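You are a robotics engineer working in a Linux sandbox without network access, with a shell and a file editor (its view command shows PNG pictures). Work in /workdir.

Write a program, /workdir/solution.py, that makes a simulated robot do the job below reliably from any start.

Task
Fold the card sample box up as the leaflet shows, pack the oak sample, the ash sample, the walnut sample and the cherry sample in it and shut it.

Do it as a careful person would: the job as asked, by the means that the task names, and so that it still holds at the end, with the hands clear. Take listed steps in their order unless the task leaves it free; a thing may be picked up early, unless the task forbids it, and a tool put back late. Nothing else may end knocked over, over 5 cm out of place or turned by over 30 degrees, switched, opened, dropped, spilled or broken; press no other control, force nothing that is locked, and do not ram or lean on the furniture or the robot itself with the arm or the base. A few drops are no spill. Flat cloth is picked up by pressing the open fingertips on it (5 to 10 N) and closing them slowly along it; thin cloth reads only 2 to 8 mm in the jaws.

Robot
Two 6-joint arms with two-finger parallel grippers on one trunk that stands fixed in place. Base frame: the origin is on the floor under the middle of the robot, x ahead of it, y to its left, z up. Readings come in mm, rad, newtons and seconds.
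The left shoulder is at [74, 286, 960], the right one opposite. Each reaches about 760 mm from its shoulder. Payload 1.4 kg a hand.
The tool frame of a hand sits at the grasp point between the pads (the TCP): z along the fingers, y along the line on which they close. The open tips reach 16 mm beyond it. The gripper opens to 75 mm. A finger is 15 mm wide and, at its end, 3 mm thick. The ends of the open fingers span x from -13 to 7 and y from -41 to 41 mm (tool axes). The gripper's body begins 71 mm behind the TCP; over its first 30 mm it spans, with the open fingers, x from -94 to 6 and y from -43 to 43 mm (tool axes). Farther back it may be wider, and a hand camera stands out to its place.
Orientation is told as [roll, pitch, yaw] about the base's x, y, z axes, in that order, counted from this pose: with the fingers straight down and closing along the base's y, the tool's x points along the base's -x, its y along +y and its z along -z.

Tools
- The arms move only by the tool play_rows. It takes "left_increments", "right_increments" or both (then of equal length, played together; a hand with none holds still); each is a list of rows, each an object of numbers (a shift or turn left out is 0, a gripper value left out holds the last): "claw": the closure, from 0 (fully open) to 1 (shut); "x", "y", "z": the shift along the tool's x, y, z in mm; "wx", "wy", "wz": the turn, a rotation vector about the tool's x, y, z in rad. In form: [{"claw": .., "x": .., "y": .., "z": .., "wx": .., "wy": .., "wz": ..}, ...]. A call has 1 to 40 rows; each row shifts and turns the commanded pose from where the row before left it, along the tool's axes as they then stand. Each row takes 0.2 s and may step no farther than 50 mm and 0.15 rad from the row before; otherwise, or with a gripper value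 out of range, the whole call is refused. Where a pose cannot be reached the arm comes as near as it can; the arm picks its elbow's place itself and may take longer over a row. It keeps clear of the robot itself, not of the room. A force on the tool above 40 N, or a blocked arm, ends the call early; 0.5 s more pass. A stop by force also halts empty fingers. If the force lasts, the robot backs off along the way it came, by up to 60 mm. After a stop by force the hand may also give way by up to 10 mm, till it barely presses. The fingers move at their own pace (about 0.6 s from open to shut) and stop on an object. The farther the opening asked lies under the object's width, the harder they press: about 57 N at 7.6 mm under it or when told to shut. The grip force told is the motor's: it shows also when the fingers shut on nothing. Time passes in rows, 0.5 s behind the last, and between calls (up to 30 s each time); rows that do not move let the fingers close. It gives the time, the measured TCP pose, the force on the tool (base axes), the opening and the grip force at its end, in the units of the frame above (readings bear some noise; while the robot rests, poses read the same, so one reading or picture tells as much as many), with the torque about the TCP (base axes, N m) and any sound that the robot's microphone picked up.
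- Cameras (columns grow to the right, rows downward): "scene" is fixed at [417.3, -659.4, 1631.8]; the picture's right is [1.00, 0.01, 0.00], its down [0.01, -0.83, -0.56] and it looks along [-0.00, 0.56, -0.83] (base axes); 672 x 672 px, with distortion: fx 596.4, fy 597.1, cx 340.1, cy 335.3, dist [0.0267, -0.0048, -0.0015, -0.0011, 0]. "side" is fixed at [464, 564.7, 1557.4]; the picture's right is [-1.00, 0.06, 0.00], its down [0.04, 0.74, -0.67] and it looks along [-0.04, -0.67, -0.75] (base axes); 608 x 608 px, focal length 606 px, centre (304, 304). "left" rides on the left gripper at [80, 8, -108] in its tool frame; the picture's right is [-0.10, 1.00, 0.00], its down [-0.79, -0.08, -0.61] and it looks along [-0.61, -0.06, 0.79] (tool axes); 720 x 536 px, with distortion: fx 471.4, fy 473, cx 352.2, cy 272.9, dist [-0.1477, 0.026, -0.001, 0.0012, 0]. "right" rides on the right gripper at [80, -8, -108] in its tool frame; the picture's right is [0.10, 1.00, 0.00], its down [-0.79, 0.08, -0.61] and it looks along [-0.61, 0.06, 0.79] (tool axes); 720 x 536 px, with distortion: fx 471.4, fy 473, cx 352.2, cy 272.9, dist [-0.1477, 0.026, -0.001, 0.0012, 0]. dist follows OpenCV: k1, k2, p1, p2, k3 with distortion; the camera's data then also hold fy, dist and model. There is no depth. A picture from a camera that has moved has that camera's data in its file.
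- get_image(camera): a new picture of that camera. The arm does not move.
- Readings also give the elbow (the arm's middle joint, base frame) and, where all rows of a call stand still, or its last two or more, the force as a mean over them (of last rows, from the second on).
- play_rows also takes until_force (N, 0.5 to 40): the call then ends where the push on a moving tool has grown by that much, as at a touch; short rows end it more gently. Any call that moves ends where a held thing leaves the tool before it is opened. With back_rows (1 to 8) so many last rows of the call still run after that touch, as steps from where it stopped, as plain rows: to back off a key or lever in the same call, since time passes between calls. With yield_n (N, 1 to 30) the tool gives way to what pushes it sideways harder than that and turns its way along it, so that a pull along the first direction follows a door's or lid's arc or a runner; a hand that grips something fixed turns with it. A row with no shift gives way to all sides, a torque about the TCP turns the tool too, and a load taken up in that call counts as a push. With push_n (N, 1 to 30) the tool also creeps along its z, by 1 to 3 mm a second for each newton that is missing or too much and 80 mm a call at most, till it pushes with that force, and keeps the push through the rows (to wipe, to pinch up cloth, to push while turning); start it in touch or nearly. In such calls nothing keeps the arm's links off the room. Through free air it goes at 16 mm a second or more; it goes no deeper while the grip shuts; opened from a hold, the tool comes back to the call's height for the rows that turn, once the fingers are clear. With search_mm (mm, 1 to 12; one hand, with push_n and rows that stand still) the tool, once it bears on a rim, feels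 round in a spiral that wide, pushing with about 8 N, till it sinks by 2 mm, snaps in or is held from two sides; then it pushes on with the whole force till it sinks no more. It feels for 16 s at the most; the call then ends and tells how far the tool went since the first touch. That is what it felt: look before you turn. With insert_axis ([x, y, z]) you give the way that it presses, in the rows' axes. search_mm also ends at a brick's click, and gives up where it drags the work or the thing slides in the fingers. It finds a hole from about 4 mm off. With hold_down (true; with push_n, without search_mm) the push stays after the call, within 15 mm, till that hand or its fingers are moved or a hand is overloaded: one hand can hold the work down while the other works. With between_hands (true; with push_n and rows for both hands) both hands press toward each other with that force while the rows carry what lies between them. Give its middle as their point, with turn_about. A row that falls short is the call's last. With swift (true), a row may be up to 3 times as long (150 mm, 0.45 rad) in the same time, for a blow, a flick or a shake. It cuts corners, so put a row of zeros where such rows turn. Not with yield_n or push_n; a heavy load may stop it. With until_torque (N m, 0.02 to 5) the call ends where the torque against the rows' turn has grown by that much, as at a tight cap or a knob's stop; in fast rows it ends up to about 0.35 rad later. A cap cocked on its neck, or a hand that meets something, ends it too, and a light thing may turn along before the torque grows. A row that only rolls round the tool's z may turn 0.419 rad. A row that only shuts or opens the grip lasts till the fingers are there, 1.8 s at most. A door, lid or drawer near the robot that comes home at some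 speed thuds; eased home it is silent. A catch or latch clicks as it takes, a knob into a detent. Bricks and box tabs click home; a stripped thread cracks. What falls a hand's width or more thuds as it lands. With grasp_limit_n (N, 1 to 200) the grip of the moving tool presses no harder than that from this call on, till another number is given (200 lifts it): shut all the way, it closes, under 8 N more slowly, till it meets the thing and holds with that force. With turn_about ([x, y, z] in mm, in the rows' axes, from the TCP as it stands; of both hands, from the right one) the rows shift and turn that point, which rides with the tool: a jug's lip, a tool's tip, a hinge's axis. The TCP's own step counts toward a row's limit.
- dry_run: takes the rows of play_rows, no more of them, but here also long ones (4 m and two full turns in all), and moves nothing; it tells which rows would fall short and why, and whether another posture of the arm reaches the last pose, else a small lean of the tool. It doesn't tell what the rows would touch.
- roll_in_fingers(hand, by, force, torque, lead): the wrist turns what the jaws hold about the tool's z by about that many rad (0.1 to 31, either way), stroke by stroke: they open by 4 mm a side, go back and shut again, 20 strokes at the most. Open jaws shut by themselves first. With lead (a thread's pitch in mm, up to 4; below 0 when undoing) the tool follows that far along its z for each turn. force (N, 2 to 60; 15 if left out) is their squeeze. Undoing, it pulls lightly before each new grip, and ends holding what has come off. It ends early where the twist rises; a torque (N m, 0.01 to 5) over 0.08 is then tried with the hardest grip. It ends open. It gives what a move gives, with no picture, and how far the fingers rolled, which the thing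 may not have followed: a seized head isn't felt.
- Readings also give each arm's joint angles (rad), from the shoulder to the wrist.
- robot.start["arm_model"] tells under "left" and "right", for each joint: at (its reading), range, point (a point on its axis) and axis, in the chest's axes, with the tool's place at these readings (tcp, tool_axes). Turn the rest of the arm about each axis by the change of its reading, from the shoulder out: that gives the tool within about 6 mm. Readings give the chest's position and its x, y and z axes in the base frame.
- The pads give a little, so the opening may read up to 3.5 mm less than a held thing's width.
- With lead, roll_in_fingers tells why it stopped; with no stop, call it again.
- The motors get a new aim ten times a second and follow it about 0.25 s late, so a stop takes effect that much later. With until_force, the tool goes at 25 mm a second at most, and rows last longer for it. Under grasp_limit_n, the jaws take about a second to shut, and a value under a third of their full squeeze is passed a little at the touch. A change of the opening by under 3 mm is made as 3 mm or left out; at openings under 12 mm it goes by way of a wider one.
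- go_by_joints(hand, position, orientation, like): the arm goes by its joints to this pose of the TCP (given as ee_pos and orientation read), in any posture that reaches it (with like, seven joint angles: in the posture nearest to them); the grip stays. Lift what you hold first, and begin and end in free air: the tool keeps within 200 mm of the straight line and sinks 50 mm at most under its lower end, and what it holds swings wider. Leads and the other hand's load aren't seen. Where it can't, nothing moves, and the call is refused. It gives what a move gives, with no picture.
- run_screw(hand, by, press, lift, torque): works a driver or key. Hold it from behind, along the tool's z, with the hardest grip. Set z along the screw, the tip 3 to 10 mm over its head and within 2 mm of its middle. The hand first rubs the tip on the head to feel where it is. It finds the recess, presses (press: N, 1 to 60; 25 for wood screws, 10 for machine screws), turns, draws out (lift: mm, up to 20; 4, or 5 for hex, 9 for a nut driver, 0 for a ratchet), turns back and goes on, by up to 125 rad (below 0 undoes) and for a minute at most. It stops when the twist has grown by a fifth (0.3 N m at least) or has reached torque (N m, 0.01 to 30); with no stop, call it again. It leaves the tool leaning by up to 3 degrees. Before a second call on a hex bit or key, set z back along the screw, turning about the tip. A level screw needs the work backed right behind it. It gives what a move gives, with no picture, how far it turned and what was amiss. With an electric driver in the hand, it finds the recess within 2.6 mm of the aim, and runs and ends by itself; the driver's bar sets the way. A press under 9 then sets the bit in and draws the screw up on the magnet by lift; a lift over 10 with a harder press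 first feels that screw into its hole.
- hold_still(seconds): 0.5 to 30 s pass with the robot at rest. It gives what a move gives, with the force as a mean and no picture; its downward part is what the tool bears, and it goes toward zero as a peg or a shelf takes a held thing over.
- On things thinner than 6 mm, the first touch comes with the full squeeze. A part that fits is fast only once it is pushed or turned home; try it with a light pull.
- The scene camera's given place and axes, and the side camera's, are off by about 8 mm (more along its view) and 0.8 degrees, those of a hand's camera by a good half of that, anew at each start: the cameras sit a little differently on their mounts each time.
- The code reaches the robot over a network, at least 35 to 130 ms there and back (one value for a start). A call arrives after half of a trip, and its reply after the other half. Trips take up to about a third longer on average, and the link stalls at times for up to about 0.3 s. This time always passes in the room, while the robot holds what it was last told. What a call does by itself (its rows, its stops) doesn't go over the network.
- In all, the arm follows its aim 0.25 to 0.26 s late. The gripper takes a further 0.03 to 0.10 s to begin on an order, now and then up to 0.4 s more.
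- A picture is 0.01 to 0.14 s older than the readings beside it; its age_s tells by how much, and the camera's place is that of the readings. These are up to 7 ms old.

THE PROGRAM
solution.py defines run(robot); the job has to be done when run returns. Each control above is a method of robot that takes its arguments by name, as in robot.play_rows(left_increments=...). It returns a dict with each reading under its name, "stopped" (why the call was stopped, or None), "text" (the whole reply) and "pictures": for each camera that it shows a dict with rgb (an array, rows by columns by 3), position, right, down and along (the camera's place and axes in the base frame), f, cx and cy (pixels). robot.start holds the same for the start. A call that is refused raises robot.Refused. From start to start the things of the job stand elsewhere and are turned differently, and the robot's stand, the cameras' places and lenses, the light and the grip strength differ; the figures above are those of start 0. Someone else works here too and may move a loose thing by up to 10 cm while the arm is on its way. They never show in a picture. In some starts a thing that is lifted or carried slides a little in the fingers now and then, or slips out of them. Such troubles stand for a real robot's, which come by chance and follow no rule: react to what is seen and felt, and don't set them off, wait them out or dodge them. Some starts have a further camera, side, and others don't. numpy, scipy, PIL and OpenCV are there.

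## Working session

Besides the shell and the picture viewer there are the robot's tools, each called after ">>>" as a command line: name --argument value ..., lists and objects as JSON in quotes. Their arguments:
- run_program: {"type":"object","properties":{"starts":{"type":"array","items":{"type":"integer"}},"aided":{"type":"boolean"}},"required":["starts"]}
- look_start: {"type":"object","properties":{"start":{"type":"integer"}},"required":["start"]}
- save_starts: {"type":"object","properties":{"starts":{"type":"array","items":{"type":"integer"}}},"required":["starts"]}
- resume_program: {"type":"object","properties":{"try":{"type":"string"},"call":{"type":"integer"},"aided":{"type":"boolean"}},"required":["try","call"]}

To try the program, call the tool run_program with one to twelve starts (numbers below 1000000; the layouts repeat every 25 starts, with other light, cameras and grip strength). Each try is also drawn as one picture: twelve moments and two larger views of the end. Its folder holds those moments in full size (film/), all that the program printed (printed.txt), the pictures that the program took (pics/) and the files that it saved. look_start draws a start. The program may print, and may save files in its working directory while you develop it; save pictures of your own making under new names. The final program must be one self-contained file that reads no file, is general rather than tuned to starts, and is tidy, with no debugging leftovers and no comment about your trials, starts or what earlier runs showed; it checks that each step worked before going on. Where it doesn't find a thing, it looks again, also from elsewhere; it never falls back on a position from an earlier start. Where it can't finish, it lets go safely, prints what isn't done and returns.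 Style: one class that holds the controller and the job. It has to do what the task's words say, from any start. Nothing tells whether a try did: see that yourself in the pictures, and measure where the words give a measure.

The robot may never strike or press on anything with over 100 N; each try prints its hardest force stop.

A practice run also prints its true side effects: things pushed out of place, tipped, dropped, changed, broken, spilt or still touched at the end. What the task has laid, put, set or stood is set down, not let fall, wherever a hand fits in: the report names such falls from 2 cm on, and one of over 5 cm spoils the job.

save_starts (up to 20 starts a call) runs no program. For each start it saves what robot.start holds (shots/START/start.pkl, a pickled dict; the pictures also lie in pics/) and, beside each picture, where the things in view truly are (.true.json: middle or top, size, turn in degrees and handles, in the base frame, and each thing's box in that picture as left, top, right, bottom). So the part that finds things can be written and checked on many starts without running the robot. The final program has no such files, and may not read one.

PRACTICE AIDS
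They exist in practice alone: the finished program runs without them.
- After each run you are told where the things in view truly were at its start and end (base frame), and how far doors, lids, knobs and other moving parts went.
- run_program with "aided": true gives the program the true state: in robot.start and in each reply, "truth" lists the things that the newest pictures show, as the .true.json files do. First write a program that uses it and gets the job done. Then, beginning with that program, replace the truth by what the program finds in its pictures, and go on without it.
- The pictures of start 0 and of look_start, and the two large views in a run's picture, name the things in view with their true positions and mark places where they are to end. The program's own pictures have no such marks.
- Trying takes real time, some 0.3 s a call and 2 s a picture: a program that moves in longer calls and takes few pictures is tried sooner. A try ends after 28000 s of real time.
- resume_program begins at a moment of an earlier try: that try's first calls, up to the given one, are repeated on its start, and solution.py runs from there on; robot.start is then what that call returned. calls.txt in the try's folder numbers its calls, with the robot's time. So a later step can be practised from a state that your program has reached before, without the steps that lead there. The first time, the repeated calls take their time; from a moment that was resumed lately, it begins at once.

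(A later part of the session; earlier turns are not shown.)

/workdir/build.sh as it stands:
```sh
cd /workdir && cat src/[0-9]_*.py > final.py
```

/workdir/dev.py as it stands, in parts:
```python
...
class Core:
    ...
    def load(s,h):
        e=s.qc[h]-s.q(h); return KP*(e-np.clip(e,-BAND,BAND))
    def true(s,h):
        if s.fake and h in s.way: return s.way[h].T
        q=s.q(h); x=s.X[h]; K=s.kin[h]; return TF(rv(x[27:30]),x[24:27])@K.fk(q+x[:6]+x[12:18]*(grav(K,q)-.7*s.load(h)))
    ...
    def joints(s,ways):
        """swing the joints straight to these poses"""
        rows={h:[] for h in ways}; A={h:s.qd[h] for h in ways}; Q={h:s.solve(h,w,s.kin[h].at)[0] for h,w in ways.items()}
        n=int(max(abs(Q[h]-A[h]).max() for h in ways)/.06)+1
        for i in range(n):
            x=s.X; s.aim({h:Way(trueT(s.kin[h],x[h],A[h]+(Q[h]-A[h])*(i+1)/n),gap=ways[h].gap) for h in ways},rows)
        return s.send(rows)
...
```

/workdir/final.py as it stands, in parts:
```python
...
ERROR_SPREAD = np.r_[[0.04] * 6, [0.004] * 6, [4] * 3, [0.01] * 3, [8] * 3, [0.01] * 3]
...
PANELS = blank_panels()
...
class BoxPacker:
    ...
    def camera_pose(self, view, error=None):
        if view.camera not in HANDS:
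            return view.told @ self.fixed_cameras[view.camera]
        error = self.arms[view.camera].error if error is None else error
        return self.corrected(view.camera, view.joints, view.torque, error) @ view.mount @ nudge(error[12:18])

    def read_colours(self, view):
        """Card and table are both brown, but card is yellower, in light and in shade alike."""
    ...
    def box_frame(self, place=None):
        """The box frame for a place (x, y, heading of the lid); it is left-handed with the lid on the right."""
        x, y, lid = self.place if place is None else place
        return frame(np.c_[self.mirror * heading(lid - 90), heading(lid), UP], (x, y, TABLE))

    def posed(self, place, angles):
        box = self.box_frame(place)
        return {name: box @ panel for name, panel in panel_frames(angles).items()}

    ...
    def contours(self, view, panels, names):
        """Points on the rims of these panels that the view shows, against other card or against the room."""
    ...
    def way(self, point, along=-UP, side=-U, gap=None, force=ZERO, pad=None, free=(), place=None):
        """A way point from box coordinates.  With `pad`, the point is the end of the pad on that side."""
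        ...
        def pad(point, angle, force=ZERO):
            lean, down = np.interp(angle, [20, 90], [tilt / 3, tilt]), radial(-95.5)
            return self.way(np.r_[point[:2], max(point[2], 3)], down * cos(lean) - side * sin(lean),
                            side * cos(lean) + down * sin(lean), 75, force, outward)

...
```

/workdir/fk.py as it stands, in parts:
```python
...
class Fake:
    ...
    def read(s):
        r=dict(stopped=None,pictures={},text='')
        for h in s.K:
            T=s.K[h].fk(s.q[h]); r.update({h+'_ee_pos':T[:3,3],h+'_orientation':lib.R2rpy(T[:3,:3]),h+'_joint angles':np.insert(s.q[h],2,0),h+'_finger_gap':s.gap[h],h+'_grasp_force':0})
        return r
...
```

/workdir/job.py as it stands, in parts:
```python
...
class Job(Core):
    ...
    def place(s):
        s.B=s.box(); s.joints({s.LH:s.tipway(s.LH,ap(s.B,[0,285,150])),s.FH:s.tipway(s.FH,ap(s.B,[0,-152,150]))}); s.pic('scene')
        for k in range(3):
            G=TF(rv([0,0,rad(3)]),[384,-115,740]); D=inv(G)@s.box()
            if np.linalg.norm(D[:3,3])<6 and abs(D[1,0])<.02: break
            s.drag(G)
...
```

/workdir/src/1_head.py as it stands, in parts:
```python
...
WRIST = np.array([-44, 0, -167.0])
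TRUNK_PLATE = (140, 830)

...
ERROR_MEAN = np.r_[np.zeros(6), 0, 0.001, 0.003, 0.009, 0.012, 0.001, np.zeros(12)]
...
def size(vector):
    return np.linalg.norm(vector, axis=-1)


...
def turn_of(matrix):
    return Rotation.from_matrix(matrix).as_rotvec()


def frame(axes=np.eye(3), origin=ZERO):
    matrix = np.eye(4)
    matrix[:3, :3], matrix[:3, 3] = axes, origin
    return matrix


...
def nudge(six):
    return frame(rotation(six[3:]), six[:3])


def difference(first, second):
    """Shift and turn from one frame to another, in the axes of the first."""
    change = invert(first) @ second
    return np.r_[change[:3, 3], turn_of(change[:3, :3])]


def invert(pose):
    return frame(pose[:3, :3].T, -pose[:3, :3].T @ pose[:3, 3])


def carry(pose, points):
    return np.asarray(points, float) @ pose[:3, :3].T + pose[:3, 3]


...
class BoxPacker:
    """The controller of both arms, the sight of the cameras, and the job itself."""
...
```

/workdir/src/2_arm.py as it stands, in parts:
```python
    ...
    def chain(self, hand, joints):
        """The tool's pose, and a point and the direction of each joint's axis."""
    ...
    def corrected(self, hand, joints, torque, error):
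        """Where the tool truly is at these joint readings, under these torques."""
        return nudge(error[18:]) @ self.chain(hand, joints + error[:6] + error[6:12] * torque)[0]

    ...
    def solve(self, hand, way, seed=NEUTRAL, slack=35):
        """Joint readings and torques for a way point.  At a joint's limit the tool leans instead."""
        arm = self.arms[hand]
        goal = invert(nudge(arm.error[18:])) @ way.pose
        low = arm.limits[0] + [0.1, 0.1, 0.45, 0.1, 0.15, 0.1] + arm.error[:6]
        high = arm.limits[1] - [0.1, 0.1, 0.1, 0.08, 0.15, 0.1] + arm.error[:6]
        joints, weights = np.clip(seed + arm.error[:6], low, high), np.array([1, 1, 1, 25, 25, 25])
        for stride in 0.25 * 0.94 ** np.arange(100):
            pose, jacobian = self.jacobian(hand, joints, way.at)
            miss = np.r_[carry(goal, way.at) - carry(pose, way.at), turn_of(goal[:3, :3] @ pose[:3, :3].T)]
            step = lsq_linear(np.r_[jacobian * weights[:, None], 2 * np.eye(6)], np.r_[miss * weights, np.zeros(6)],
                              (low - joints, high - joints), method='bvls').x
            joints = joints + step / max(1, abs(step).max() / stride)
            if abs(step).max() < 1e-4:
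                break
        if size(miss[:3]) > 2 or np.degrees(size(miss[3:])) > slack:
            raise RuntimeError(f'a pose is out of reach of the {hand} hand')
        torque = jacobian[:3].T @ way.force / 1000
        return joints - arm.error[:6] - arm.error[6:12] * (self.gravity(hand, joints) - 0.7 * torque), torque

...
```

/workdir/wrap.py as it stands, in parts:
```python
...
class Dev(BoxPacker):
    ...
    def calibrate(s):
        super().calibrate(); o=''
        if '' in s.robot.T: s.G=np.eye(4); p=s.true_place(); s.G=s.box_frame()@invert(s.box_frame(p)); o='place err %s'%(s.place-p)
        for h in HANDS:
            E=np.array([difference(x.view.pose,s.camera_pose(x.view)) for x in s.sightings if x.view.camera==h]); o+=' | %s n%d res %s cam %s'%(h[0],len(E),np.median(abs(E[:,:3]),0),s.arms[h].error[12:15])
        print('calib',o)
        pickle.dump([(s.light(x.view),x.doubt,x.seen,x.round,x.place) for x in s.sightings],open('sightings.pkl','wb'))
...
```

```bash
cd /workdir && grep -n " pinch " runs/058_start0/trace.txt | awk -F'|' '{print $1"|"$2"|"$4}' | sed -n 1,75p | cut -c1-150
```

```text
155:224 pinch | p[72,-20,63] e[5,7,-1] F[0,0,-2] w[0,0,0] g75 | box [0,0,0]  
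156:225 pinch | p[72,-20,11] e[1,6,2] F[0,0,-3] w[0,0,0] g75 | box [0,0,0]  
157:226 pinch | p[110,-20,1] e[-3,2,-2] F[1,1,-14] w[0,0,-10] g75 | box [0,0,0]  
158:227 pinch | p[86,-20,2] e[-5,1,-4] F[1,0,-28] w[0,0,-27] g74 | box [0,0,0]  
159:228 pinch | p[84,-20,2] e[-1,2,-4] F[1,0,-26] w[0,0,-27] g68 | box [1,0,0]  
160:229 pinch | p[72,-20,3] e[-1,3,-4] F[1,0,-26] w[0,0,-27] g67 | box [1,0,0]  fs=8
161:230 pinch | p[72,-20,3] e[-2,3,-4] F[0,0,-26] w[0,0,-27] g67 | box [1,0,0]  fs=16
162:231 pinch | p[72,-20,3] e[-11,0,-6] F[0,-1,-25] w[0,0,-27] g46 | box [2,0,0]  fs=4
163:232 pinch | p[72,-20,3] e[-21,-1,-10] F[1,-1,-26] w[0,0,-27] g18 | box [3,-1,0]  fs=4
164:233 pinch | p[72,-20,3] e[-27,-2,-15] F[0,-1,-26] w[0,0,-27] g0 | box [4,-1,0]  fs=4
165:234 pinch | p[72,-20,3] e[-25,-1,-17] F[0,-1,-23] w[0,0,-27] g0 | box [4,-1,0]  fs=4
166:235 pinch | p[72,-20,93] e[-1,1,-1] F[0,-1,2] w[0,0,0] g75 | box [4,-1,0]  fs=4
167:236 pinch | p[72,-20,93] e[0,1,0] F[0,-1,2] w[0,0,0] g75 | box [4,-1,0]  fs=4
168:237 pinch | p[72,-20,93] e[0,1,0] F[0,-1,2] w[0,0,0] g75 | box [4,-1,0]  fs=4
169:238 pinch | p[-45,-178,180] e[1,2,1] F[1,0,-3] w[0,0,0] g75 | box [5,-1,0]  
170:239 pinch | p[-45,-178,180] e[0,2,0] F[0,0,-1] w[0,0,0] g0 | box [5,-1,0]  
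171:243 pinch | p[72,-20,63] e[0,2,0] F[0,0,-2] w[0,0,0] g75 | box [0,0,0]  fs=4
172:244 pinch | p[72,-20,11] e[-2,2,-3] F[0,0,-2] w[0,0,0] g75 | box [0,0,0]  fs=4
173:245 pinch | p[110,-20,1] e[-3,-1,-2] F[1,1,-13] w[0,0,-10] g75 | box [0,0,0]  fs=4
174:246 pinch | p[86,-20,2] e[-4,-1,-4] F[1,0,-29] w[0,0,-27] g74 | box [0,0,0]  fs=4
175:247 pinch | p[84,-20,2] e[-1,-1,-4] F[1,0,-26] w[0,0,-27] g67 | box [0,0,0]  fs=4
176:248 pinch | p[72,-20,3] e[-2,-1,-4] F[1,0,-28] w[0,0,-27] g67 | box [0,0,0]  fs=12
177:249 pinch | p[72,-20,3] e[-2,-1,-4] F[1,0,-27] w[0,0,-27] g66 | box [0,0,0]  fs=18
178:250 pinch | p[72,-20,3] e[-3,-2,-4] F[1,0,-28] w[0,0,-27] g65 | box [0,0,0]  fs=26
179:251 pinch | p[72,-20,3] e[14,5,5] F[0,0,-27] w[0,0,-27] g55 | box [-2,0,0]  fs=11
180:252 pinch | p[91,-19,111] e[-9,-5,-12] F[0,0,2] w[0,0,0] g69 | box [-2,0,0]  fs=11
181:253 pinch | p[91,-19,111] e[-9,-5,-13] F[0,0,2] w[0,0,0] g69 | box [-2,0,0]  fs=11
182:254 pinch | p[91,-19,111] e[-9,-5,-13] F[0,0,2] w[0,0,0] g69 | box [-2,0,0]  fs=11
183:255 pinch | p[83,-24,99] e[0,0,0] F[0,0,0] w[0,0,0] g69 | box [-2,0,0]  fs=11
184:256 pinch | p[83,-24,99] e[0,0,0] F[0,0,0] w[0,0,0] g69 | box [-2,0,0]  fs=11
185:257 pinch | p[-50,-176,180] e[0,-1,0] F[0,0,0] w[0,0,0] g69 | box [-2,0,0]  
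186:258 pinch | p[-50,-176,180] e[-1,-1,0] F[0,0,0] w[0,0,0] g0 | box [-2,0,0]  
187:262 pinch | p[-72,-26,63] e[-1,0,-2] F[1,0,-1] w[0,0,0] g75 | box [0,0,0]  
188:263 pinch | p[-72,-26,11] e[-1,0,-1] F[1,-1,-2] w[0,0,0] g75 | box [0,0,0]  
189:264 pinch | p[-110,-26,1] e[-7,-1,-1] F[1,0,-14] w[0,0,-10] g74 | box [0,0,0]  
190:265 pinch | p[-86,-26,2] e[-10,-4,-5] F[0,0,-29] w[0,0,-27] g75 | box [0,0,0]  
191:266 pinch | p[-84,-26,2] e[-4,-3,-2] F[0,0,-29] w[0,0,-27] g59 | box [-1,1,0]  
192:267 pinch | p[-72,-26,3] e[-3,-3,-2] F[0,0,-29] w[0,0,-27] g59 | box [-1,1,0]  ns=6
193:268 pinch | p[-72,-26,3] e[-4,-3,-3] F[0,1,-27] w[0,0,-27] g59 | box [-1,0,0]  fs=11 ns=13
194:269 pinch | p[-72,-26,3] e[5,-1,-5] F[-1,1,-27] w[0,0,-27] g36 | box [-2,1,0]  fs=11
195:270 pinch | p[-72,-26,3] e[16,2,-10] F[-1,1,-24] w[0,0,-27] g1 | box [-5,1,0]  fs=11
196:271 pinch | p[-72,-26,3] e[16,2,-12] F[0,2,-22] w[0,0,-27] g0 | box [-5,1,0]  fs=11
197:272 pinch | p[-72,-26,3] e[14,2,-15] F[0,1,-23] w[0,0,-27] g0 | box [-5,1,0]  fs=11
198:273 pinch | p[-72,-26,93] e[0,0,2] F[1,0,-1] w[0,0,0] g75 | box [-5,1,0]  
199:274 pinch | p[-47,-177,180] e[0,0,0] F[0,0,3] w[0,0,0] g75 | box [-5,1,0]  
200:275 pinch | p[-47,-177,180] e[0,0,2] F[0,0,2] w[0,0,0] g0 | box [-5,1,0]  
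201:279 pinch | p[-72,-26,63] e[-2,-2,-2] F[0,0,0] w[0,0,0] g75 | box [0,0,0]  
202:280 pinch | p[-72,-26,11] e[-2,-1,0] F[1,0,-1] w[0,0,0] g75 | box [0,0,0]  
203:281 pinch | p[-110,-26,1] e[-8,-4,-1] F[1,0,-12] w[0,0,-10] g75 | box [0,0,0]  
204:282 pinch | p[-86,-26,2] e[-10,-7,-4] F[-1,1,-27] w[0,0,-27] g75 | box [0,0,0]  
205:283 pinch | p[-84,-26,2] e[-4,-6,-3] F[-1,1,-28] w[0,0,-27] g58 | box [-1,1,0]  
206:284 pinch | p[-72,-26,3] e[-4,-6,-3] F[-1,1,-27] w[0,0,-27] g58 | box [-1,1,0]  ns=7
207:285 pinch | p[-72,-26,3] e[-4,-6,-2] F[-1,1,-26] w[0,0,-27] g58 | box [-1,1,0]  fs=11 ns=12
208:286 pinch | p[-72,-26,3] e[0,-5,-4] F[-1,1,-26] w[0,0,-27] g47 | box [-1,1,0]  fs=11
209:287 pinch | p[-72,-26,3] e[8,-3,-7] F[-1,2,-24] w[0,0,-27] g23 | box [-3,1,0]  fs=11
210:288 pinch | p[-72,-26,3] e[14,-1,-12] F[0,2,-22] w[0,0,-27] g1 | box [-5,1,-1]  fs=11
211:289 pinch | p[-72,-26,3] e[12,-1,-14] F[0,2,-22] w[0,0,-27] g1 | box [-5,1,-1]  fs=11
212:290 pinch | p[-72,-26,93] e[1,-1,1] F[0,0,1] w[0,0,0] g75 | box [-4,1,0]  
213:291 pinch | p[-41,-178,180] e[0,-1,1] F[0,0,2] w[0,0,0] g75 | box [-4,1,0]  
214:292 pinch | p[-41,-178,180] e[1,-1,3] F[0,0,1] w[0,0,0] g0 | box [-4,1,0]  
215:296 pinch | p[-72,-26,63] e[-1,0,0] F[1,0,-3] w[0,0,0] g75 | box [0,0,0]  
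216:297 pinch | p[-72,-26,11] e[-1,0,0] F[1,0,-2] w[0,0,0] g75 | box [0,0,0]  
217:298 pinch | p[-110,-26,1] e[-8,-3,-1] F[1,0,-14] w[0,0,-10] g75 | box [0,0,0]  
218:299 pinch | p[-86,-26,2] e[-9,-6,-4] F[0,1,-28] w[0,0,-27] g75 | box [0,0,0]  
219:300 pinch | p[-84,-26,2] e[-4,-5,-2] F[0,0,-29] w[0,0,-27] g60 | box [-1,0,0]  
220:301 pinch | p[-72,-26,3] e[-3,-4,-2] F[0,1,-28] w[0,0,-27] g60 | box [-1,0,0]  fs=11 ns=7
221:302 pinch | p[-72,-26,3] e[-4,-4,-2] F[0,1,-27] w[0,0,-27] g59 | box [-1,0,0]  fs=11 ns=14
222:303 pinch | p[-72,-26,3] e[-4,-5,-2] F[0,1,-27] w[0,0,-27] g58 | box [-1,0,0]  fs=11 ns=21
223:304 pinch | p[-72,-26,3] e[-5,-4,-2] F[0,1,-27] w[0,0,-27] g58 | box [-1,0,0]  fs=11 ns=27
224:305 pinch | p[-72,-26,3] e[7,-3,-7] F[0,1,-25] w[0,0,-27] g28 | box [-1,0,0]  fs=11 ns=10
225:306 pinch | p[-72,-26,3] e[19,-1,-14] F[0,2,-21] w[0,0,-27] g0 | box [-2,0,0]  fs=11 ns=10
226:307 pinch | p[-72,-26,93] e[2,0,2] F[0,0,1] w[0,0,0] g75 | box [-2,0,0]  ns=10
227:308 pinch | p[-35,-180,180] e[-1,0,0] F[0,0,4] w[0,0,0] g75 | box [-2,0,0]  ns=10
228:309 pinch | p[-35,-180,180] e[0,0,3] F[0,0,2] w[0,0,0] g0 | box [-2,0,0]  ns=10
229:313 pinch | p[0,-110,63] e[-1,-1,-1] F[0,0,0] w[0,0,0] g75 | box [0,0,0]  fs=11 ns=10
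```

```bash
cd /workdir && ls runs/058_start0 | head -60; ls runs/058_start0/film | head -3; ls start0/pics
```

```text
calls.txt
ck_0050.pkl
ck_0075.pkl
ck_0098.pkl
ck_0120.pkl
ck_0172.pkl
ck_0261.pkl
ck_0312.pkl
ck_0332.pkl
ck_0350.pkl
ck_0401.pkl
ck_0419.pkl
ck_0459.pkl
ck_0499.pkl
ck_0535.pkl
ck_0573.pkl
ck_0607.pkl
ck_0644.pkl
film
film.png
final_used.py
log.txt
look_01.pkl
look_02.pkl
look_03.pkl
look_04.pkl
look_05.pkl
look_06.pkl
look_07.pkl
look_08.pkl
look_09.pkl
look_10.pkl
look_11.pkl
look_12.pkl
look_13.pkl
look_14.pkl
look_15.pkl
look_16.pkl
look_17.pkl
look_18.pkl
look_19.pkl
look_20.pkl
look_21.pkl
look_22.pkl
look_23.pkl
look_24.pkl
look_25.pkl
pics
printed.txt
sightings.pkl
solution.py
steps.txt
trace.txt
00_0s.png
01_82s.png
02_132s.png
000_left.json
000_left.png
000_right.json
000_right.png
000_scene.json
000_scene.png
000_side.json
000_side.png
```

```bash
cd /workdir && sed -n 226,232p runs/058_start0/calls.txt | cut -c1-300; grep " pinch " runs/058_start23/trace.txt | awk -F'|' '{print $1"|"$2"|"$4}' | awk '$1>=351 && $1<=377' | cut -c1-120; grep -n "def pinch" -A32 job.py | head -60
```

```text
226 382.8 s play_rows
227 384.4 s play_rows
228 386.2 s play_rows
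229 387.6 s play_rows
230 389.8 s play_rows
231 391.9 s play_rows
232 393.5 s play_rows
351 pinch | p[-110,-26,1] e[-7,-2,-1] F[1,0,-13] w[0,0,-10] g74 | box [0,0,0]  
352 pinch | p[-86,-26,2] e[-8,-4,-3] F[0,1,-29] w[0,0,-27] g74 | box [0,0,0]  
353 pinch | p[-84,-26,2] e[-4,-3,-3] F[0,1,-30] w[0,0,-27] g59 | box [-1,0,0]  
354 pinch | p[-72,-26,3] e[-3,-3,-3] F[0,1,-28] w[0,0,-27] g59 | box [-1,0,0]  ns=6
355 pinch | p[-72,-26,3] e[5,-1,-4] F[0,1,-26] w[0,0,-27] g37 | box [-3,1,0]  fs=14
356 pinch | p[-72,-26,3] e[12,0,-7] F[-1,2,-24] w[0,0,-27] g15 | box [-5,1,0]  fs=14
357 pinch | p[-72,-26,3] e[16,1,-11] F[-1,2,-22] w[0,0,-27] g0 | box [-7,2,0]  fs=14
358 pinch | p[-72,-26,3] e[14,1,-13] F[0,2,-22] w[0,0,-27] g0 | box [-7,2,0]  fs=14
359 pinch | p[-72,-26,3] e[12,0,-15] F[0,2,-22] w[0,0,-27] g0 | box [-7,2,0]  fs=14
360 pinch | p[-72,-26,93] e[1,0,1] F[0,0,0] w[0,0,0] g75 | box [-6,2,0]  
361 pinch | p[-46,-175,180] e[0,0,-2] F[0,0,4] w[0,0,0] g75 | box [-6,2,0]  
362 pinch | p[-46,-175,180] e[0,0,1] F[0,0,2] w[0,0,0] g0 | box [-6,2,0]  
366 pinch | p[-72,-26,63] e[0,0,-1] F[1,0,-2] w[0,0,0] g75 | box [0,0,0]  
367 pinch | p[-72,-26,11] e[-2,0,-1] F[1,0,-2] w[0,0,0] g75 | box [0,0,0]  
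368 pinch | p[-110,-26,1] e[-8,-2,-1] F[1,0,-14] w[0,0,-10] g75 | box [0,0,0]  
369 pinch | p[-86,-26,2] e[-9,-3,-4] F[0,1,-30] w[0,0,-27] g75 | box [0,0,0]  
370 pinch | p[-84,-26,2] e[-4,-3,-2] F[0,1,-29] w[0,0,-27] g59 | box [-1,1,0]  
371 pinch | p[-72,-26,3] e[-4,-3,-3] F[0,1,-28] w[0,0,-27] g58 | box [-1,1,0]  ns=6
372 pinch | p[-72,-26,3] e[2,-2,-4] F[0,1,-26] w[0,0,-27] g44 | box [-2,1,0]  fs=14
373 pinch | p[-72,-26,3] e[10,-1,-6] F[-1,2,-24] w[0,0,-27] g21 | box [-4,1,0]  fs=14
374 pinch | p[-72,-26,3] e[16,2,-11] F[-1,2,-22] w[0,0,-27] g0 | box [-6,2,0]  fs=14
375 pinch | p[-72,-26,3] e[14,1,-13] F[0,2,-21] w[0,0,-27] g0 | box [-7,2,-1]  fs=14
376 pinch | p[-72,-26,3] e[12,1,-15] F[1,2,-21] w[0,0,-27] g0 | box [-7,2,0]  fs=14
377 pinch | p[-72,-26,93] e[0,0,1] F[0,0,0] w[0,0,0] g75 | box [-6,2,0]  
51:    def pinch(s,h,c,o,x,Lp,top=42,N=27,squeeze=16):
52-        """break a crease with one hand: one tip bears on the panel behind it, the other pad takes the edge"""
53-        s.B=s.box(); dd=67-Lp; p=np.r_[c[:2],3]-dd*o
54-        def P(a,gap=None,N=0,cmd=None,dz=0,share=1):
55-            e=np.array([dd+Lp*cos(a),Lp*sin(a)-3]); phi=np.degrees(np.arctan2(e[1],e[0]))
56-            w=s.W(p+dz*UP,o*sin(phi)-UP*cos(phi),x,gap=gap or np.hypot(*e),pad=-o)
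57-            return Way(w.T,-N*UP,w.at*[0,share,1],cmd)
58-        s.go({h:[P(0,75,0,75,60),P(0,75,0,75,8)]},grasp_limit_n=200); s.go({h:P(0,75,10,share=0)},step=4)
59-        s.go({h:P(0,75,N,share=.65)}); s.go({h:[P(0,None,N,0,share=.65)]*6},grasp_limit_n=squeeze); log=[]
60-        for a in np.linspace(0,top,int(top/7)+1)[1:]:
61-            s.go({h:P(a,None,N)},turn=.025); log.append('%.0f/%.0f'%(s.last[h+'_finger_gap'],s.last[h+'_grasp_force']))
62-        s.state(' bent '+' '.join(log),[h])
63-        s.go({h:[P(top,None,N,75)]+[P(top,75,N,75)]*2+[P(top,75,0,75),P(top,75,0,75,30),P(0,75,0,75,90)]})
64-    def park(s,h,gap=75):
65-        return s.W([-20,-220,130],[0,.2,-1],gap=gap) if h==s.FH else s.W([-20,310,130],[0,-.2,-1],gap=gap)
66-    def crease(s):
67-        s.B=s.box(); s.go({h:s.park(h) for h in(L,R)}); s.pic('scene'); A=np.array
68-        s.pinch(s.FH,A([91.6,-20,0]),U,V,47.8,48); s.go({s.FH:s.W([0,-60,110])})
69-        s.pinch(s.FH,A([-91.6,-20,0]),-U,-V,47.8,43); s.go({s.FH:s.W([0,-60,110])})
70-        s.pinch(s.FH,A([0,-128,0]),-V,-U,49.4,64); s.go({s.FH:s.park(s.FH)})
71-        s.pinch(s.LH,A([87,211,0]),U,V,40,50); s.go({s.LH:s.W([0,211,110])})
72-        s.pinch(s.LH,A([-87,211,0]),-U,V,40,50); s.go({s.LH:s.W([0,211,110])})
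73-        s.pinch(s.LH,A([0,267.6,0]),V,-U,40.7,50); s.go({s.LH:s.park(s.LH)}); s.pic('scene'); s.state('creased',[])
74-    def touch(s,name,ang,pt,lean,F=0,off=0):
75-        """the shut fingers, with their tip at this point of a panel, against its outer face"""
76-        T=frames(ang)[name]; w=s.W(ap(T,[*pt,0]),np.r_[lean[:2],-1],np.array([cos(lean[2]),sin(lean[2]),0]),F*T[:3,2],0); A=s.B@T
77-        Q=ap(inv(A)@w.T,EDGES); poly=np.float32(PAN[name][3]); near=[cv2.pointPolygonTest(poly,(float(a),float(b)),True)>-1 for a,b,_ in Q]
78-        w.T=TF(p=-(Q[near,2].max()+off)*A[:3,2])@w.T; return w
79-    def earways(s,sg,end,lean,top=152,n=13):
80-        k='lr'[sg>0]; name=k+'bf'[end<0]+'e'
81-        ang=lambda a:{k+'s':np.interp(a,[110,150],[87,79]),name:a}
82-        P=lambda a,F=0,off=0:s.touch(name,ang(a),(sg*119,end*113),lean,F,off)
83-        return P(-28,0,4),[P(a,np.interp(a,[-20,10],[0,1])) for a in np.linspace(-15,top,n)],[P(a,0,2) for a in np.linspace(top-20,70,4)]+[P(65,0,4)],ang
```

```bash
cd /workdir && cat > q.py <<'E'
import pickle,sys,numpy as np
from wrap import *
np.set_printoptions(precision=3,suppress=True,linewidth=200)
for f in sys.argv[1:]:
    o=pickle.load(open(f,'rb'))
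    print(f, 'G',o['G'][:2,3])
    for h,a in o['arms'].items():
        e=a.error; print(' ',h,'off',e[:6],'sag',e[6:12]*1000,'\n      cam',e[12:15].round(1),e[15:18],'base',e[18:21].round(1),e[21:])
E
python3 q.py runs/058_start0/ck_0261.pkl runs/058_start23/ck_0328.pkl runs/058_start4/ck_0234.pkl
```

```text
runs/058_start0/ck_0261.pkl G [-19.492  -0.033]
  left off [-0.022 -0.006 -0.005  0.054 -0.041  0.016] sag [-0.     1.079  0.948 10.558 13.622  1.203] 
      cam [-1.9 -3.5 -0.8] [ 0.003 -0.002 -0.001] base [ 3.1  0.1 -5.9] [-0.005 -0.014 -0.   ]
  right off [ 0.01  -0.002  0.015 -0.007  0.013  0.004] sag [ 0.     0.891  0.556 11.292 13.198  1.489] 
      cam [-0.9  5.   0.3] [0.001 0.004 0.004] base [ 0.5 -0.1 -1.3] [-0.001 -0.014  0.001]
runs/058_start23/ck_0328.pkl G [-26.345   0.455]
  left off [ 0.002 -0.015 -0.027  0.137 -0.009  0.008] sag [-0.     1.482  2.581  7.822 13.456  1.049] 
      cam [ 5.5 -5.7 -8.3] [ 0.001  0.007 -0.   ] base [  2.9   1.  -10.4] [-0.005 -0.009 -0.001]
  right off [ 0.012  0.     0.017  0.023  0.019 -0.04 ] sag [-0.     0.82   0.88  11.315 14.392  1.665] 
      cam [-3.8  4.1 -5.2] [-0.    -0.001  0.   ] base [ 2.6 -2.8 -3.2] [-0.003 -0.017  0.002]
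runs/058_start4/ck_0234.pkl G [-14.275   2.331]
  left off [ 0.024 -0.014  0.008 -0.017  0.021 -0.094] sag [-0.     1.106  0.7   10.933 13.366  1.608] 
      cam [ 4.2 -1.2 -4.5] [0.006 0.004 0.004] base [-1.8 -2.2 -2.8] [-0.    -0.008 -0.001]
  right off [-0.015 -0.004  0.01   0.007  0.014 -0.021] sag [ 0.     1.054  0.626 10.561 13.386  1.38 ] 
      cam [4.7 0.4 9.7] [-0.002  0.003 -0.004] base [ 3.9  2.6 -4.3] [ 0.001 -0.017  0.001]
```

```bash
cd /workdir && python3 - <<'E'
import re
s=open('src/2_arm.py').read()
s=s.replace("return nudge(error[18:]) @ self.chain(hand, joints + error[:6] + error[6:12] * torque)[0]","return stand_error(error) @ self.chain(hand, joints + error[:6] + error[6:12] * torque)[0]")
s=s.replace("goal = invert(nudge(arm.error[18:])) @ way.pose","goal = invert(stand_error(arm.error)) @ way.pose")
open('src/2_arm.py','w').write(s)
s=open('src/1_head.py').read()
s=s.replace('''def difference(first''','''def stand_error(error):
    """The part of an arm's errors that shifts the whole arm and turns it about the chest."""
    return frame(origin=CHEST) @ nudge(error[18:]) @ frame(origin=-CHEST)


def difference(first''')
s=s.replace("TRUNK_PLATE = (140, 830)","CHEST = np.array([0, 0, 960.0])\nTRUNK_PLATE = (140, 830)")
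open('src/1_head.py','w').write(s)
E
sh build.sh; cat > t5.py <<'E'
import pickle,sys,numpy as np
from wrap import *
np.set_printoptions(precision=3,suppress=True,linewidth=200)
for f in sys.argv[1:]:
    o=pickle.load(open(f,'rb')); s=BoxPacker.__new__(BoxPacker); s.__dict__.update(o)
    G=o['G']; true={x.round:np.r_[carry(invert(G),[*x.place[:2],0])[:2],x.place[2]] for x in s.sightings}
    for x in s.sightings: x.place=true[x.round].copy()
    for a in s.arms.values(): a.error=ERROR_MEAN.copy()
    s.calibrate(); print(f,'gauge',s.place-true[s.sightings[-1].round])
    for h,a in s.arms.items():
        e=a.error; print(' ',h,'off',e[:6],'sag',(e[6:12]*1000).round(1),'cam',e[12:15].round(1),e[15:18],'base',e[18:21].round(1),e[21:])
        E=np.array([difference(x.view.pose,s.camera_pose(x.view)) for x in s.sightings if x.view.camera==h])
        print('    res mm',size(E[:,:3]).round(1),'mrad',(size(E[:,3:])*1000).round().astype(int))
E
python3 t5.py runs/058_start0/ck_0261.pkl runs/058_start23/ck_0328.pkl runs/058_start4/ck_0234.pkl
```

```text
runs/058_start0/ck_0261.pkl gauge [-5.504  0.369 -0.054]
  left off [-0.021 -0.006 -0.005  0.054 -0.041  0.016] sag [ 0.   1.1  1.  10.5 13.8  1.2] cam [-1.9 -3.5 -0.8] [ 0.003 -0.002 -0.001] base [ 2.9  1.8 -6. ] [-0.005 -0.015  0.   ]
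    res mm [32.   1.   2.5  2.3  1.   0.7  1.7  0.4  1.1  1.5  1.3  1.1  2.2  3.2  0.7] mrad [56  3  7  6  4  4  3  3  4  3  6  4  3  1  4]
  right off [ 0.01  -0.002  0.015 -0.007  0.013  0.004] sag [-0.   0.9  0.6 11.3 13.2  1.5] cam [-0.9  5.   0.3] [0.001 0.004 0.004] base [ 0.2 -2.  -1.4] [-0.001 -0.014  0.001]
    res mm [1.4 2.9 1.3 2.  0.7 1.  1.9 1.6 1.4 0.8 0.9 0.5 1.4 1.4 0.6] mrad [4 7 6 4 2 2 7 7 5 2 3 1 5 3 2]
runs/058_start23/ck_0328.pkl gauge [-12.299   0.181   0.455]
  left off [-0.007 -0.014 -0.027  0.137 -0.009  0.008] sag [ 0.   1.5  2.6  7.8 13.6  1. ] cam [ 5.5 -5.7 -8.3] [ 0.001  0.007 -0.   ] base [  5.2   2.7 -10.5] [-0.005 -0.009 -0.002]
    res mm [ 0.9  9.1 20.3  2.8  5.8  1.3  4.1  2.1  3.1  1.3  5.9  9.6  3.2] mrad [ 3 23 58  4 10  2  1  2  9  2  1  5 10]
  right off [ 0.02   0.001  0.017  0.023  0.019 -0.04 ] sag [-0.   0.8  0.9 11.3 14.5  1.7] cam [-3.8  4.1 -5.3] [-0.    -0.001  0.   ] base [ 1.5 -3.  -3.3] [-0.003 -0.018  0.002]
    res mm [1.1 0.8 0.9 1.3 2.3 0.9 1.7 2.1 1.5 0.5 1.5 0.2 1.5 0.9 1.1] mrad [4 2 4 4 8 1 5 8 3 2 4 2 5 2 3]
runs/058_start4/ck_0234.pkl gauge [-1.486 -1.662  0.417]
  left off [ 0.017 -0.015  0.008 -0.017  0.021 -0.094] sag [-0.   1.1  0.7 11.  13.3  1.6] cam [ 4.2 -1.2 -4.5] [0.006 0.004 0.004] base [-0.4 -1.4 -2.8] [-0.    -0.008 -0.001]
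    res mm [1.4 2.4 1.3 2.4 2.3 1.8 1.7 1.6 1.4 1.5 1.  1.4 1.1 0.8] mrad [5 5 4 6 3 5 6 4 5 4 4 4 5 2]
  right off [-0.007 -0.003  0.01   0.007  0.014 -0.021] sag [-0.   1.   0.6 10.5 13.7  1.4] cam [4.7 0.4 9.7] [-0.002  0.003 -0.004] base [ 1.3  2.5 -4.3] [ 0.001 -0.018  0.   ]
    res mm [1.3 1.4 1.2 0.7 0.7 0.5 0.9 0.6 2.5 1.1 1.1 1.2 1.1 1.3 0.6] mrad [1 5 3 2 4 4 2 4 6 4 6 5 4 4 5]
```

```bash
cd /workdir && sed -i 's/^ERROR_MEAN = .*/ERROR_MEAN = np.r_[np.zeros(6), 0, 0.0011, 0.0008, 0.0108, 0.0135, 0.0014, np.zeros(6), 0, 0, -3, 0, -0.014, 0]/; s/^ERROR_SPREAD = .*/ERROR_SPREAD = np.r_[[0.04] * 6, [0.001] * 3, [0.003] * 3, [4] * 3, [0.01] * 3, [4] * 3, [0.007] * 3]/' src/1_head.py && sh build.sh && cat >> t5.py <<'E'
        if h=='left' and '23' in f:
            for x,e in zip([x for x in s.sightings if x.view.camera==h],E): print(e[:3].round(1),(e[3:]*1000).round(),'sd',np.sqrt(np.diag(x.doubt))[:3].round(1),x.view.joints.round(2),x.view.lens['call'])
E
python3 t5.py runs/058_start23/ck_0328.pkl runs/058_start0/ck_0261.pkl | cut -c1-190
```

```text
runs/058_start23/ck_0328.pkl gauge [-14.617   1.283   0.656]
  left off [-0.009 -0.013 -0.023  0.137 -0.008  0.009] sag [-0.   1.6  1.5  9.2 14.7  1.4] cam [ 5.5 -5.9 -8.2] [ 0.002  0.007 -0.001] base [  1.7   2.7 -10.3] [-0.006 -0.011 -0.001]
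    res mm [ 0.9  9.1 20.3  3.   5.8  1.4  4.   2.2  3.2  1.4  5.8  9.6  3.2] mrad [ 3 23 57  4 10  2  0  2  9  2  1  5 10]
[ 0.2 -0.4  0.8] [ 1. -2. -2.] sd [0.7 0.5 0.3] [ 0.39  0.71  1.26  1.01  1.11 -0.52] 25
[ 2.9  8.1 -3. ] [20.  2. 11.] sd [3.5 3.6 2.2] [0.65 0.35 1.84 0.88 1.97 0.16] 27
[-15.6   0.2 -13. ] [-13.  53.  16.] sd [4.4 4.6 4.1] [0.6  0.99 0.76 1.39 1.24 1.73] 29
[-0.9  2.7 -1. ] [ 3. -2. -1.] sd [0.8 0.9 0.6] [ 0.37 -0.05  2.16  0.49  1.33 -1.18] 35
[ 2.6 -3.5  3.8] [-7. -7.  2.] sd [0.8 0.6 0.7] [ 0.4   0.81  1.41  0.68  1.13 -0.52] 216
[ 0.8 -0.7 -0.9] [-1. -0. -2.] sd [0.8 0.6 0.5] [0.66 0.5  1.96 0.55 1.99 0.17] 218
[-2.1  3.4 -0.1] [-0. -0.  0.] sd [1.2 1.1 0.3] [0.6  1.08 0.89 1.19 1.25 1.71] 220
[-0.5 -2.2 -0.1] [ 2.  1. -0.] sd [0.4 0.3 0.3] [ 0.71  0.22  2.53 -0.29  1.53  1.32] 222
[ 1.5 -2.8 -0.3] [ 1.  4. -8.] sd [0.5 0.6 0.3] [0.16 0.73 1.69 0.93 1.23 0.09] 224
[0.2 0.9 1.1] [0. 0. 2.] sd [0.5 0.3 0.2] [ 0.38  0.07  2.35  0.09  1.36 -1.17] 226
[ 0.6 -3.1 -4.9] [ 0. -1.  0.] sd [1.1 1.1 0.3] [1.11 1.14 0.65 1.38 2.04 0.15] 228
[8.1 5.1 1.3] [-3. -1.  4.] sd [0.4 0.3 0.4] [ 0.18  1.06  1.01  1.22  1.07 -0.83] 230
[-2.1  2.2 -1. ] [9. 4. 2.] sd [0.8 0.8 0.4] [ 0.61  0.59  1.79  0.99  1.69 -0.93] 232
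  right off [ 0.024  0.     0.018  0.023  0.019 -0.04 ] sag [-0.   0.9  0.7 11.7 15.   1.8] cam [-3.8  4.1 -5.2] [-0.    -0.001  0.   ] base [ 0.2 -2.9 -3.4] [-0.003 -0.018  0.   ]
    res mm [1.1 0.9 0.9 1.3 2.2 0.9 1.7 2.1 1.5 0.5 1.5 0.2 1.5 0.9 1.1] mrad [4 2 4 4 8 1 5 9 3 2 4 2 5 2 3]
runs/058_start0/ck_0261.pkl gauge [-6.371  1.215  0.088]
  left off [-0.023 -0.005 -0.004  0.054 -0.041  0.016] sag [-0.   1.1  0.8 11.  14.6  1.5] cam [-1.9 -3.6 -0.8] [ 0.003 -0.002 -0.001] base [ 1.   1.8 -6. ] [-0.005 -0.016  0.   ]
    res mm [32.   1.   2.4  2.3  1.   0.8  1.7  0.4  1.   1.5  1.3  1.1  2.2  3.2  0.7] mrad [56  3  7  6  4  4  3  3  4  4  6  3  3  1  4]
  right off [ 0.013 -0.001  0.014 -0.006  0.013  0.004] sag [ 0.   0.9  0.5 11.6 14.3  1.7] cam [-0.9  5.   0.2] [0.001 0.004 0.004] base [-0.1 -2.  -1.6] [-0.001 -0.015 -0.   ]
    res mm [1.3 2.9 1.3 2.1 0.6 0.9 1.9 1.6 1.5 0.8 0.8 0.5 1.3 1.4 0.6] mrad [4 7 6 4 2 2 7 7 5 2 3 1 5 2 2]
```

```bash
cd /workdir && cat > t6.py <<'E'
import pickle,sys,numpy as np
from wrap import *
np.set_printoptions(precision=3,suppress=True,linewidth=200)
o=pickle.load(open('runs/058_start23/ck_0328.pkl','rb')); s=BoxPacker.__new__(BoxPacker); s.__dict__.update(o)
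G=o['G']; X=[x for x in s.sightings if x.view.camera=='left'][4:]
B=s.box_frame(np.r_[carry(invert(G),[*X[0].place[:2],0])[:2],X[0].place[2]])
def res(e): return np.array([difference(B@x.seen,s.camera_pose(x.view,e)) for x in X])
for k in(1,3,10):
    r=least_squares(lambda e:np.r_[(res(e)/([1]*3+[.003]*3)).ravel(),(e-ERROR_MEAN)/ERROR_SPREAD/k],ERROR_MEAN,x_scale=ERROR_SPREAD); e=r.x
    print('off',e[:6],'sag',(e[6:12]*1000).round(1),'cam',e[12:15].round(1),e[15:18],'base',e[18:21].round(1),e[21:]); print(size(res(e)[:,:3]).round(1),(size(res(e)[:,3:])*1000).round())
for x in X:
    E=difference(B@x.seen,x.view.told); T=(B@x.seen)[:3,3]-x.view.told[:3,3]
    print(x.view.lens['call'],'true-told',T.round(1),(turn_of((B@x.seen)[:3,:3]@x.view.told[:3,:3].T)*1000).round(),'mount',x.view.mount[:3,3].round(1),'age',x.view.lens.get('age_s'))
E
python3 t6.py
```

```text
off [-0.012 -0.009 -0.026  0.134 -0.008  0.006] sag [-0.   1.7  1.8 11.4 15.2  1.4] cam [ 4.6 -6.5 -6.1] [ 0.     0.006 -0.001] base [15.6  5.9 -6.6] [-0.005 -0.009 -0.013]
[5.2 1.6 4.2 2.6 3.9 2.8 5.3 7.5 4.7] [9. 1. 2. 4. 9. 3. 3. 5. 9.]
off [-0.012 -0.01  -0.034  0.135 -0.008  0.006] sag [-0.   1.6  3.9 11.  22.8  1.4] cam [ 4.6 -6.6 -6.3] [ 0.     0.007 -0.001] base [16.1  5.8 -7.1] [-0.006 -0.011 -0.013]
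[5.2 1.5 4.  2.7 3.5 2.5 5.6 7.8 4.4] [8. 2. 3. 3. 8. 3. 4. 5. 8.]
off [-0.012  0.003 -0.042  0.131 -0.009 -0.005] sag [-0.   1.1  6.3  8.6 35.3 -1.7] cam [ 3.3 -6.6 -6.3] [ 0.001  0.015 -0.01 ] base [16.1  5.9 -5.3] [-0.009 -0.016 -0.013]
[5.2 1.6 3.8 2.8 3.5 2.4 5.5 7.8 4.4] [7. 4. 5. 2. 8. 3. 5. 5. 8.]
216 true-told [-0.2 22.5  7.8] [ 52. 117.  14.] mount [  79.7    8.1 -108.2] age 0.033
218 true-told [ 3.2 19.7 12.1] [64. 89.  9.] mount [  79.3    8.3 -107.8] age 0.052
220 true-told [0.2 3.4 1.4] [ 67. 107.   9.] mount [  79.8    7.5 -108. ] age 0.043
222 true-told [ 0.8 14.  -9.8] [70. 95.  3.] mount [  79.8    7.5 -107.9] age 0.042
224 true-told [ 7.9 10.3 18.3] [ 15. 110.   1.] mount [  79.3    7.8 -108.2] age 0.034
226 true-told [ 10.   21.  -10.1] [ 30. 112.   6.] mount [  79.7    8.3 -107.7] age 0.04
228 true-told [13.6 22.6 13.4] [104.  49.  11.] mount [  79.8    8.2 -107.8] age 0.053
230 true-told [-6.1 16.8  7.4] [ 22. 121.  11.] mount [  79.6    8.2 -108.3] age 0.022
232 true-told [20.7 19.1  8.5] [50. 89. 12.] mount [  79.9    8.1 -108.4] age 0.05
```

```bash
cd /workdir && awk -F'|' '$1+0>=205 && $1+0<=240 {print $1"|"$3"|"$4}' runs/058_start23/trace.txt | cut -c1-130; ls runs/058_start23/pics | sed -n 1,12p
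```

```text
206 sight | p[-73,536,250] e[-1,0,0] F[0,0,3] w[0,0,0] g75 | box [-1,-1,0]  
208 sight | p[-73,536,250] e[-1,0,0] F[0,0,3] w[0,0,0] g75 | box [-1,-1,0]  
210 sight | p[-73,536,250] e[-1,0,0] F[0,0,2] w[0,0,0] g75 | box [-1,-1,0]  
212 sight | p[-73,536,250] e[-1,0,0] F[0,0,2] w[0,0,0] g75 | box [-1,-1,0]  
214 sight | p[-73,536,250] e[-1,0,0] F[0,0,2] w[0,0,0] g75 | box [-1,-1,0]  
215 sight | p[56,190,50] e[0,-2,-2] F[0,0,0] w[0,0,0] g75 | box [-1,-1,0]  
217 sight | p[-36,278,50] e[0,-1,-3] F[0,0,-1] w[0,0,0] g75 | box [-1,-1,0]  
219 sight | p[9,59,70] e[0,0,-2] F[0,0,0] w[0,0,0] g75 | box [-1,-1,0]  
221 sight | p[-93,147,50] e[1,0,-3] F[1,-1,-2] w[0,0,0] g75 | box [-1,-1,0]  
223 sight | p[-46,308,50] e[0,-1,-3] F[1,0,1] w[0,0,0] g75 | box [-1,-1,0]  
225 sight | p[14,279,100] e[1,1,-2] F[-1,0,2] w[0,0,0] g75 | box [-1,-1,0]  
227 sight | p[-71,57,100] e[-1,0,-1] F[-1,0,2] w[0,0,0] g75 | box [-1,-1,0]  
229 sight | p[64,280,50] e[0,-1,-5] F[0,0,2] w[0,0,0] g75 | box [-1,-1,0]  
231 sight | p[-66,307,70] e[0,0,-2] F[1,0,0] w[0,0,0] g75 | box [-1,-1,0]  
233 sight | p[-73,536,250] e[-1,-3,-2] F[0,-1,6] w[0,0,0] g75 | box [-1,-1,0]  
234 sight | p[-73,536,250] e[-1,-3,-2] F[0,-1,6] w[0,0,0] g75 | box [-1,-1,0]  
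235 sight | p[-73,536,250] e[-1,-3,-2] F[0,-1,6] w[0,0,0] g75 | box [-1,-1,0]  
238 sight | p[-63,533,250] e[1,-1,-5] F[0,0,4] w[0,0,0] g75 | box [0,0,0]  
239 sight | p[-63,533,250] e[1,-1,-5] F[0,0,4] w[0,0,0] g75 | box [0,0,0]  
000_left.json
000_left.png
000_right.json
000_right.png
000_scene.json
000_scene.png
000_side.json
000_side.png
006_scene.json
006_scene.png
007_side.json
007_side.png
```

```bash
cd /workdir && cat > t6.py <<'E'
import pickle,sys,numpy as np
from wrap import *
np.set_printoptions(precision=3,suppress=True,linewidth=200)
for f,h in(('runs/058_start23/ck_0328.pkl','left'),('runs/058_start23/ck_0328.pkl','right'),('runs/058_start0/ck_0261.pkl','left'),('runs/058_start4/ck_0234.pkl','left')):
  o=pickle.load(open(f,'rb')); s=BoxPacker.__new__(BoxPacker); s.__dict__.update(o)
  G=o['G']; X=[x for x in s.sightings if x.view.camera==h][-9:]
  B=s.box_frame(np.r_[carry(invert(G),[*X[0].place[:2],0])[:2],X[0].place[2]])
  def res(e,d,j):
    out=[]
    for x,dd in zip(X,d):
        ee=e.copy(); ee[j]+=dd; out.append(difference(B@x.seen,s.camera_pose(x.view,ee)))
    return np.array(out)
  print(f,h)
  for j in range(6):
    r=least_squares(lambda z:np.r_[(res(z[:24],z[24:],j)/([1]*3+[.003]*3)).ravel(),(z[:24]-ERROR_MEAN)/ERROR_SPREAD,z[24:]/.02],np.r_[ERROR_MEAN,np.zeros(9)],x_scale=np.r_[ERROR_SPREAD,[.01]*9]); z=r.x
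    print(j,'cost %.0f'%r.cost,'d',(z[24:]*1000).round(),'dq',np.sign(np.diff([x.view.joints[j] for x in X])) if j==0 else '')
E
python3 t6.py
```

```text
runs/058_start23/ck_0328.pkl left
0 cost 113 d [-5.  0.  8.  1.  6. -5. -2. -1. -5.] dq [ 1. -1.  1. -1.  1.  1. -1.  1.]
1 cost 124 d [-4.  0.  1. -4. -5. -2.  5.  4.  2.] dq 
2 cost 106 d [ 4. -5.  5. -6. -9. -1. -2. 17. -5.] dq 
3 cost 98 d [ 17.  -4.   2. -10.   1.   5.  -5.  23.   1.] dq 
4 cost 119 d [11. -0. -6. -5.  4.  0. -2.  4. -8.] dq 
5 cost 117 d [ 6.  1. -3. -3. -7.  2.  1.  9. -6.] dq 
runs/058_start23/ck_0328.pkl right
0 cost 16 d [-4. -1.  4. -2.  3.  1.  2. -3.  2.] dq [ 1. -1.  1. -1. -1. -1.  1. -1.]
1 cost 21 d [-2. -2. -1.  2.  1.  2.  1.  0. -2.] dq 
2 cost 20 d [-2. -1. -2.  4.  5.  2. -1.  1. -2.] dq 
3 cost 19 d [ 1. -6.  0.  4.  1.  1.  3.  2.  1.] dq 
4 cost 21 d [ 2.  2.  1. -3.  2.  0.  1. -2.  1.] dq 
5 cost 19 d [ 3.  3. -2. -1. -4. -1. -4.  1. -3.] dq 
runs/058_start0/ck_0261.pkl left
0 cost 16 d [-2. -2.  3. -1.  4. -3. -2. -0. -3.] dq [ 1. -1.  1. -1.  1.  1. -1.  1.]
1 cost 20 d [-2.  1.  0.  1. -2.  2.  1. -1. -1.] dq 
2 cost 20 d [-0.  0.  1.  1. -3.  1. -3.  2. -2.] dq 
3 cost 18 d [ 5.  0.  2. -4.  0.  3. -2.  6.  3.] dq 
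4 cost 20 d [ 1. -2. -3.  1. -0. -3. -2. -0. -1.] dq 
5 cost 17 d [ 2.  1. -4. -2. -5.  3.  3.  2.  3.] dq 
runs/058_start4/ck_0234.pkl left
0 cost 15 d [-3. -1.  5. -2.  3.  1.  3. -3.  2.] dq [ 1. -1.  1. -1. -1. -1.  1. -1.]
1 cost 21 d [-2. -2. -1.  0.  0.  1.  1.  0. -1.] dq 
2 cost 21 d [-0. -1. -1.  2.  2. -1. -1.  2. -1.] dq 
3 cost 18 d [ 1. -7. -3.  3. -0. -1. -0.  3. -1.] dq 
4 cost 20 d [ 4. -0.  0. -6.  1.  2.  5. -3.  4.] dq 
5 cost 17 d [ 2.  2. -5. -3. -5. -3. -6.  1. -4.] dq 
```

```bash
cd /workdir && ls runs/058_start23/pics | sed -n 60,90p | tr '\n' ' '; cat > ov.py <<'E'
"""helpers: load saved light views, draw overlays"""
import glob,pickle,sys,numpy as np,cv2
from wrap import *
from PIL import Image
def load(s,d,v):
    v=copy.copy(v); f=glob.glob('%s/pics/%03d_%s.png'%(d,v.lens['call'],v.camera))
    v.lens=dict(v.lens,rgb=np.array(Image.open(f[0]).convert('RGB'))); s.read_colours(v); return v
def draw(s,v,place,angles,col=(0,255,0),im=None,k=1):
    im=cv2.resize(np.ascontiguousarray(v.lens['rgb']),None,fx=k,fy=k,interpolation=cv2.INTER_CUBIC) if im is None else im
    r=s.contours(v,s.posed(place,angles),PANELS)
    for p,o in zip(r.pixels,r.outer): cv2.circle(im,tuple(np.int32(((p+.5)*k-.5)*16)),14,col if o else (255,0,255),-1,cv2.LINE_AA,4)
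    return im
def save(ims,cols=2,f='v/a.png'):
    h=max(i.shape[0] for i in ims); w=max(i.shape[1] for i in ims); ims=[np.pad(i,((0,h-i.shape[0]),(0,w-i.shape[1]),(0,0))) for i in ims]
    ims+=[ims[0]*0]*(-len(ims)%cols); Image.fromarray(np.vstack([np.hstack(ims[i:i+cols]) for i in range(0,len(ims),cols)])).save(f)
E
cat > q.py <<'E'
from ov import *
d='runs/058_start23'; o=pickle.load(open(d+'/ck_0328.pkl','rb')); s=BoxPacker.__new__(BoxPacker); s.__dict__.update(o)
X=[x for x in s.sightings if x.view.camera=='left']; ims=[]
for x in (X[-2],X[2]):
    v=load(s,d,x.view); v.pose=s.box_frame(x.place)@x.seen; ims.append(draw(s,v,x.place,{}))
save(ims)
E
python3 q.py
```

```text
088_scene.png 089_side.json 089_side.png 090_left.json 090_left.png 091_right.json 091_right.png 140_left.json 140_left.png 141_right.json 141_right.png 142_scene.json 142_scene.png 168_left.json 168_left.png 169_right.json 169_right.png 171_scene.json 171_scene.png 194_left.json 194_left.png 195_right.json 195_right.png 196_scene.json 196_scene.png 215_left.json 215_left.png 216_right.json 216_right.png 217_scene.json 217_scene.png Traceback (most recent call last):
  File "/workdir/q.py", line 5, in <module>
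    v=load(s,d,x.view); v.pose=s.box_frame(x.place)@x.seen; ims.append(draw(s,v,x.place,{}))
  File "/workdir/ov.py", line 7, in load
    v.lens=dict(v.lens,rgb=np.array(Image.open(f[0]).convert('RGB'))); s.read_colours(v); return v
                                               ~^^^
IndexError: list index out of range
```

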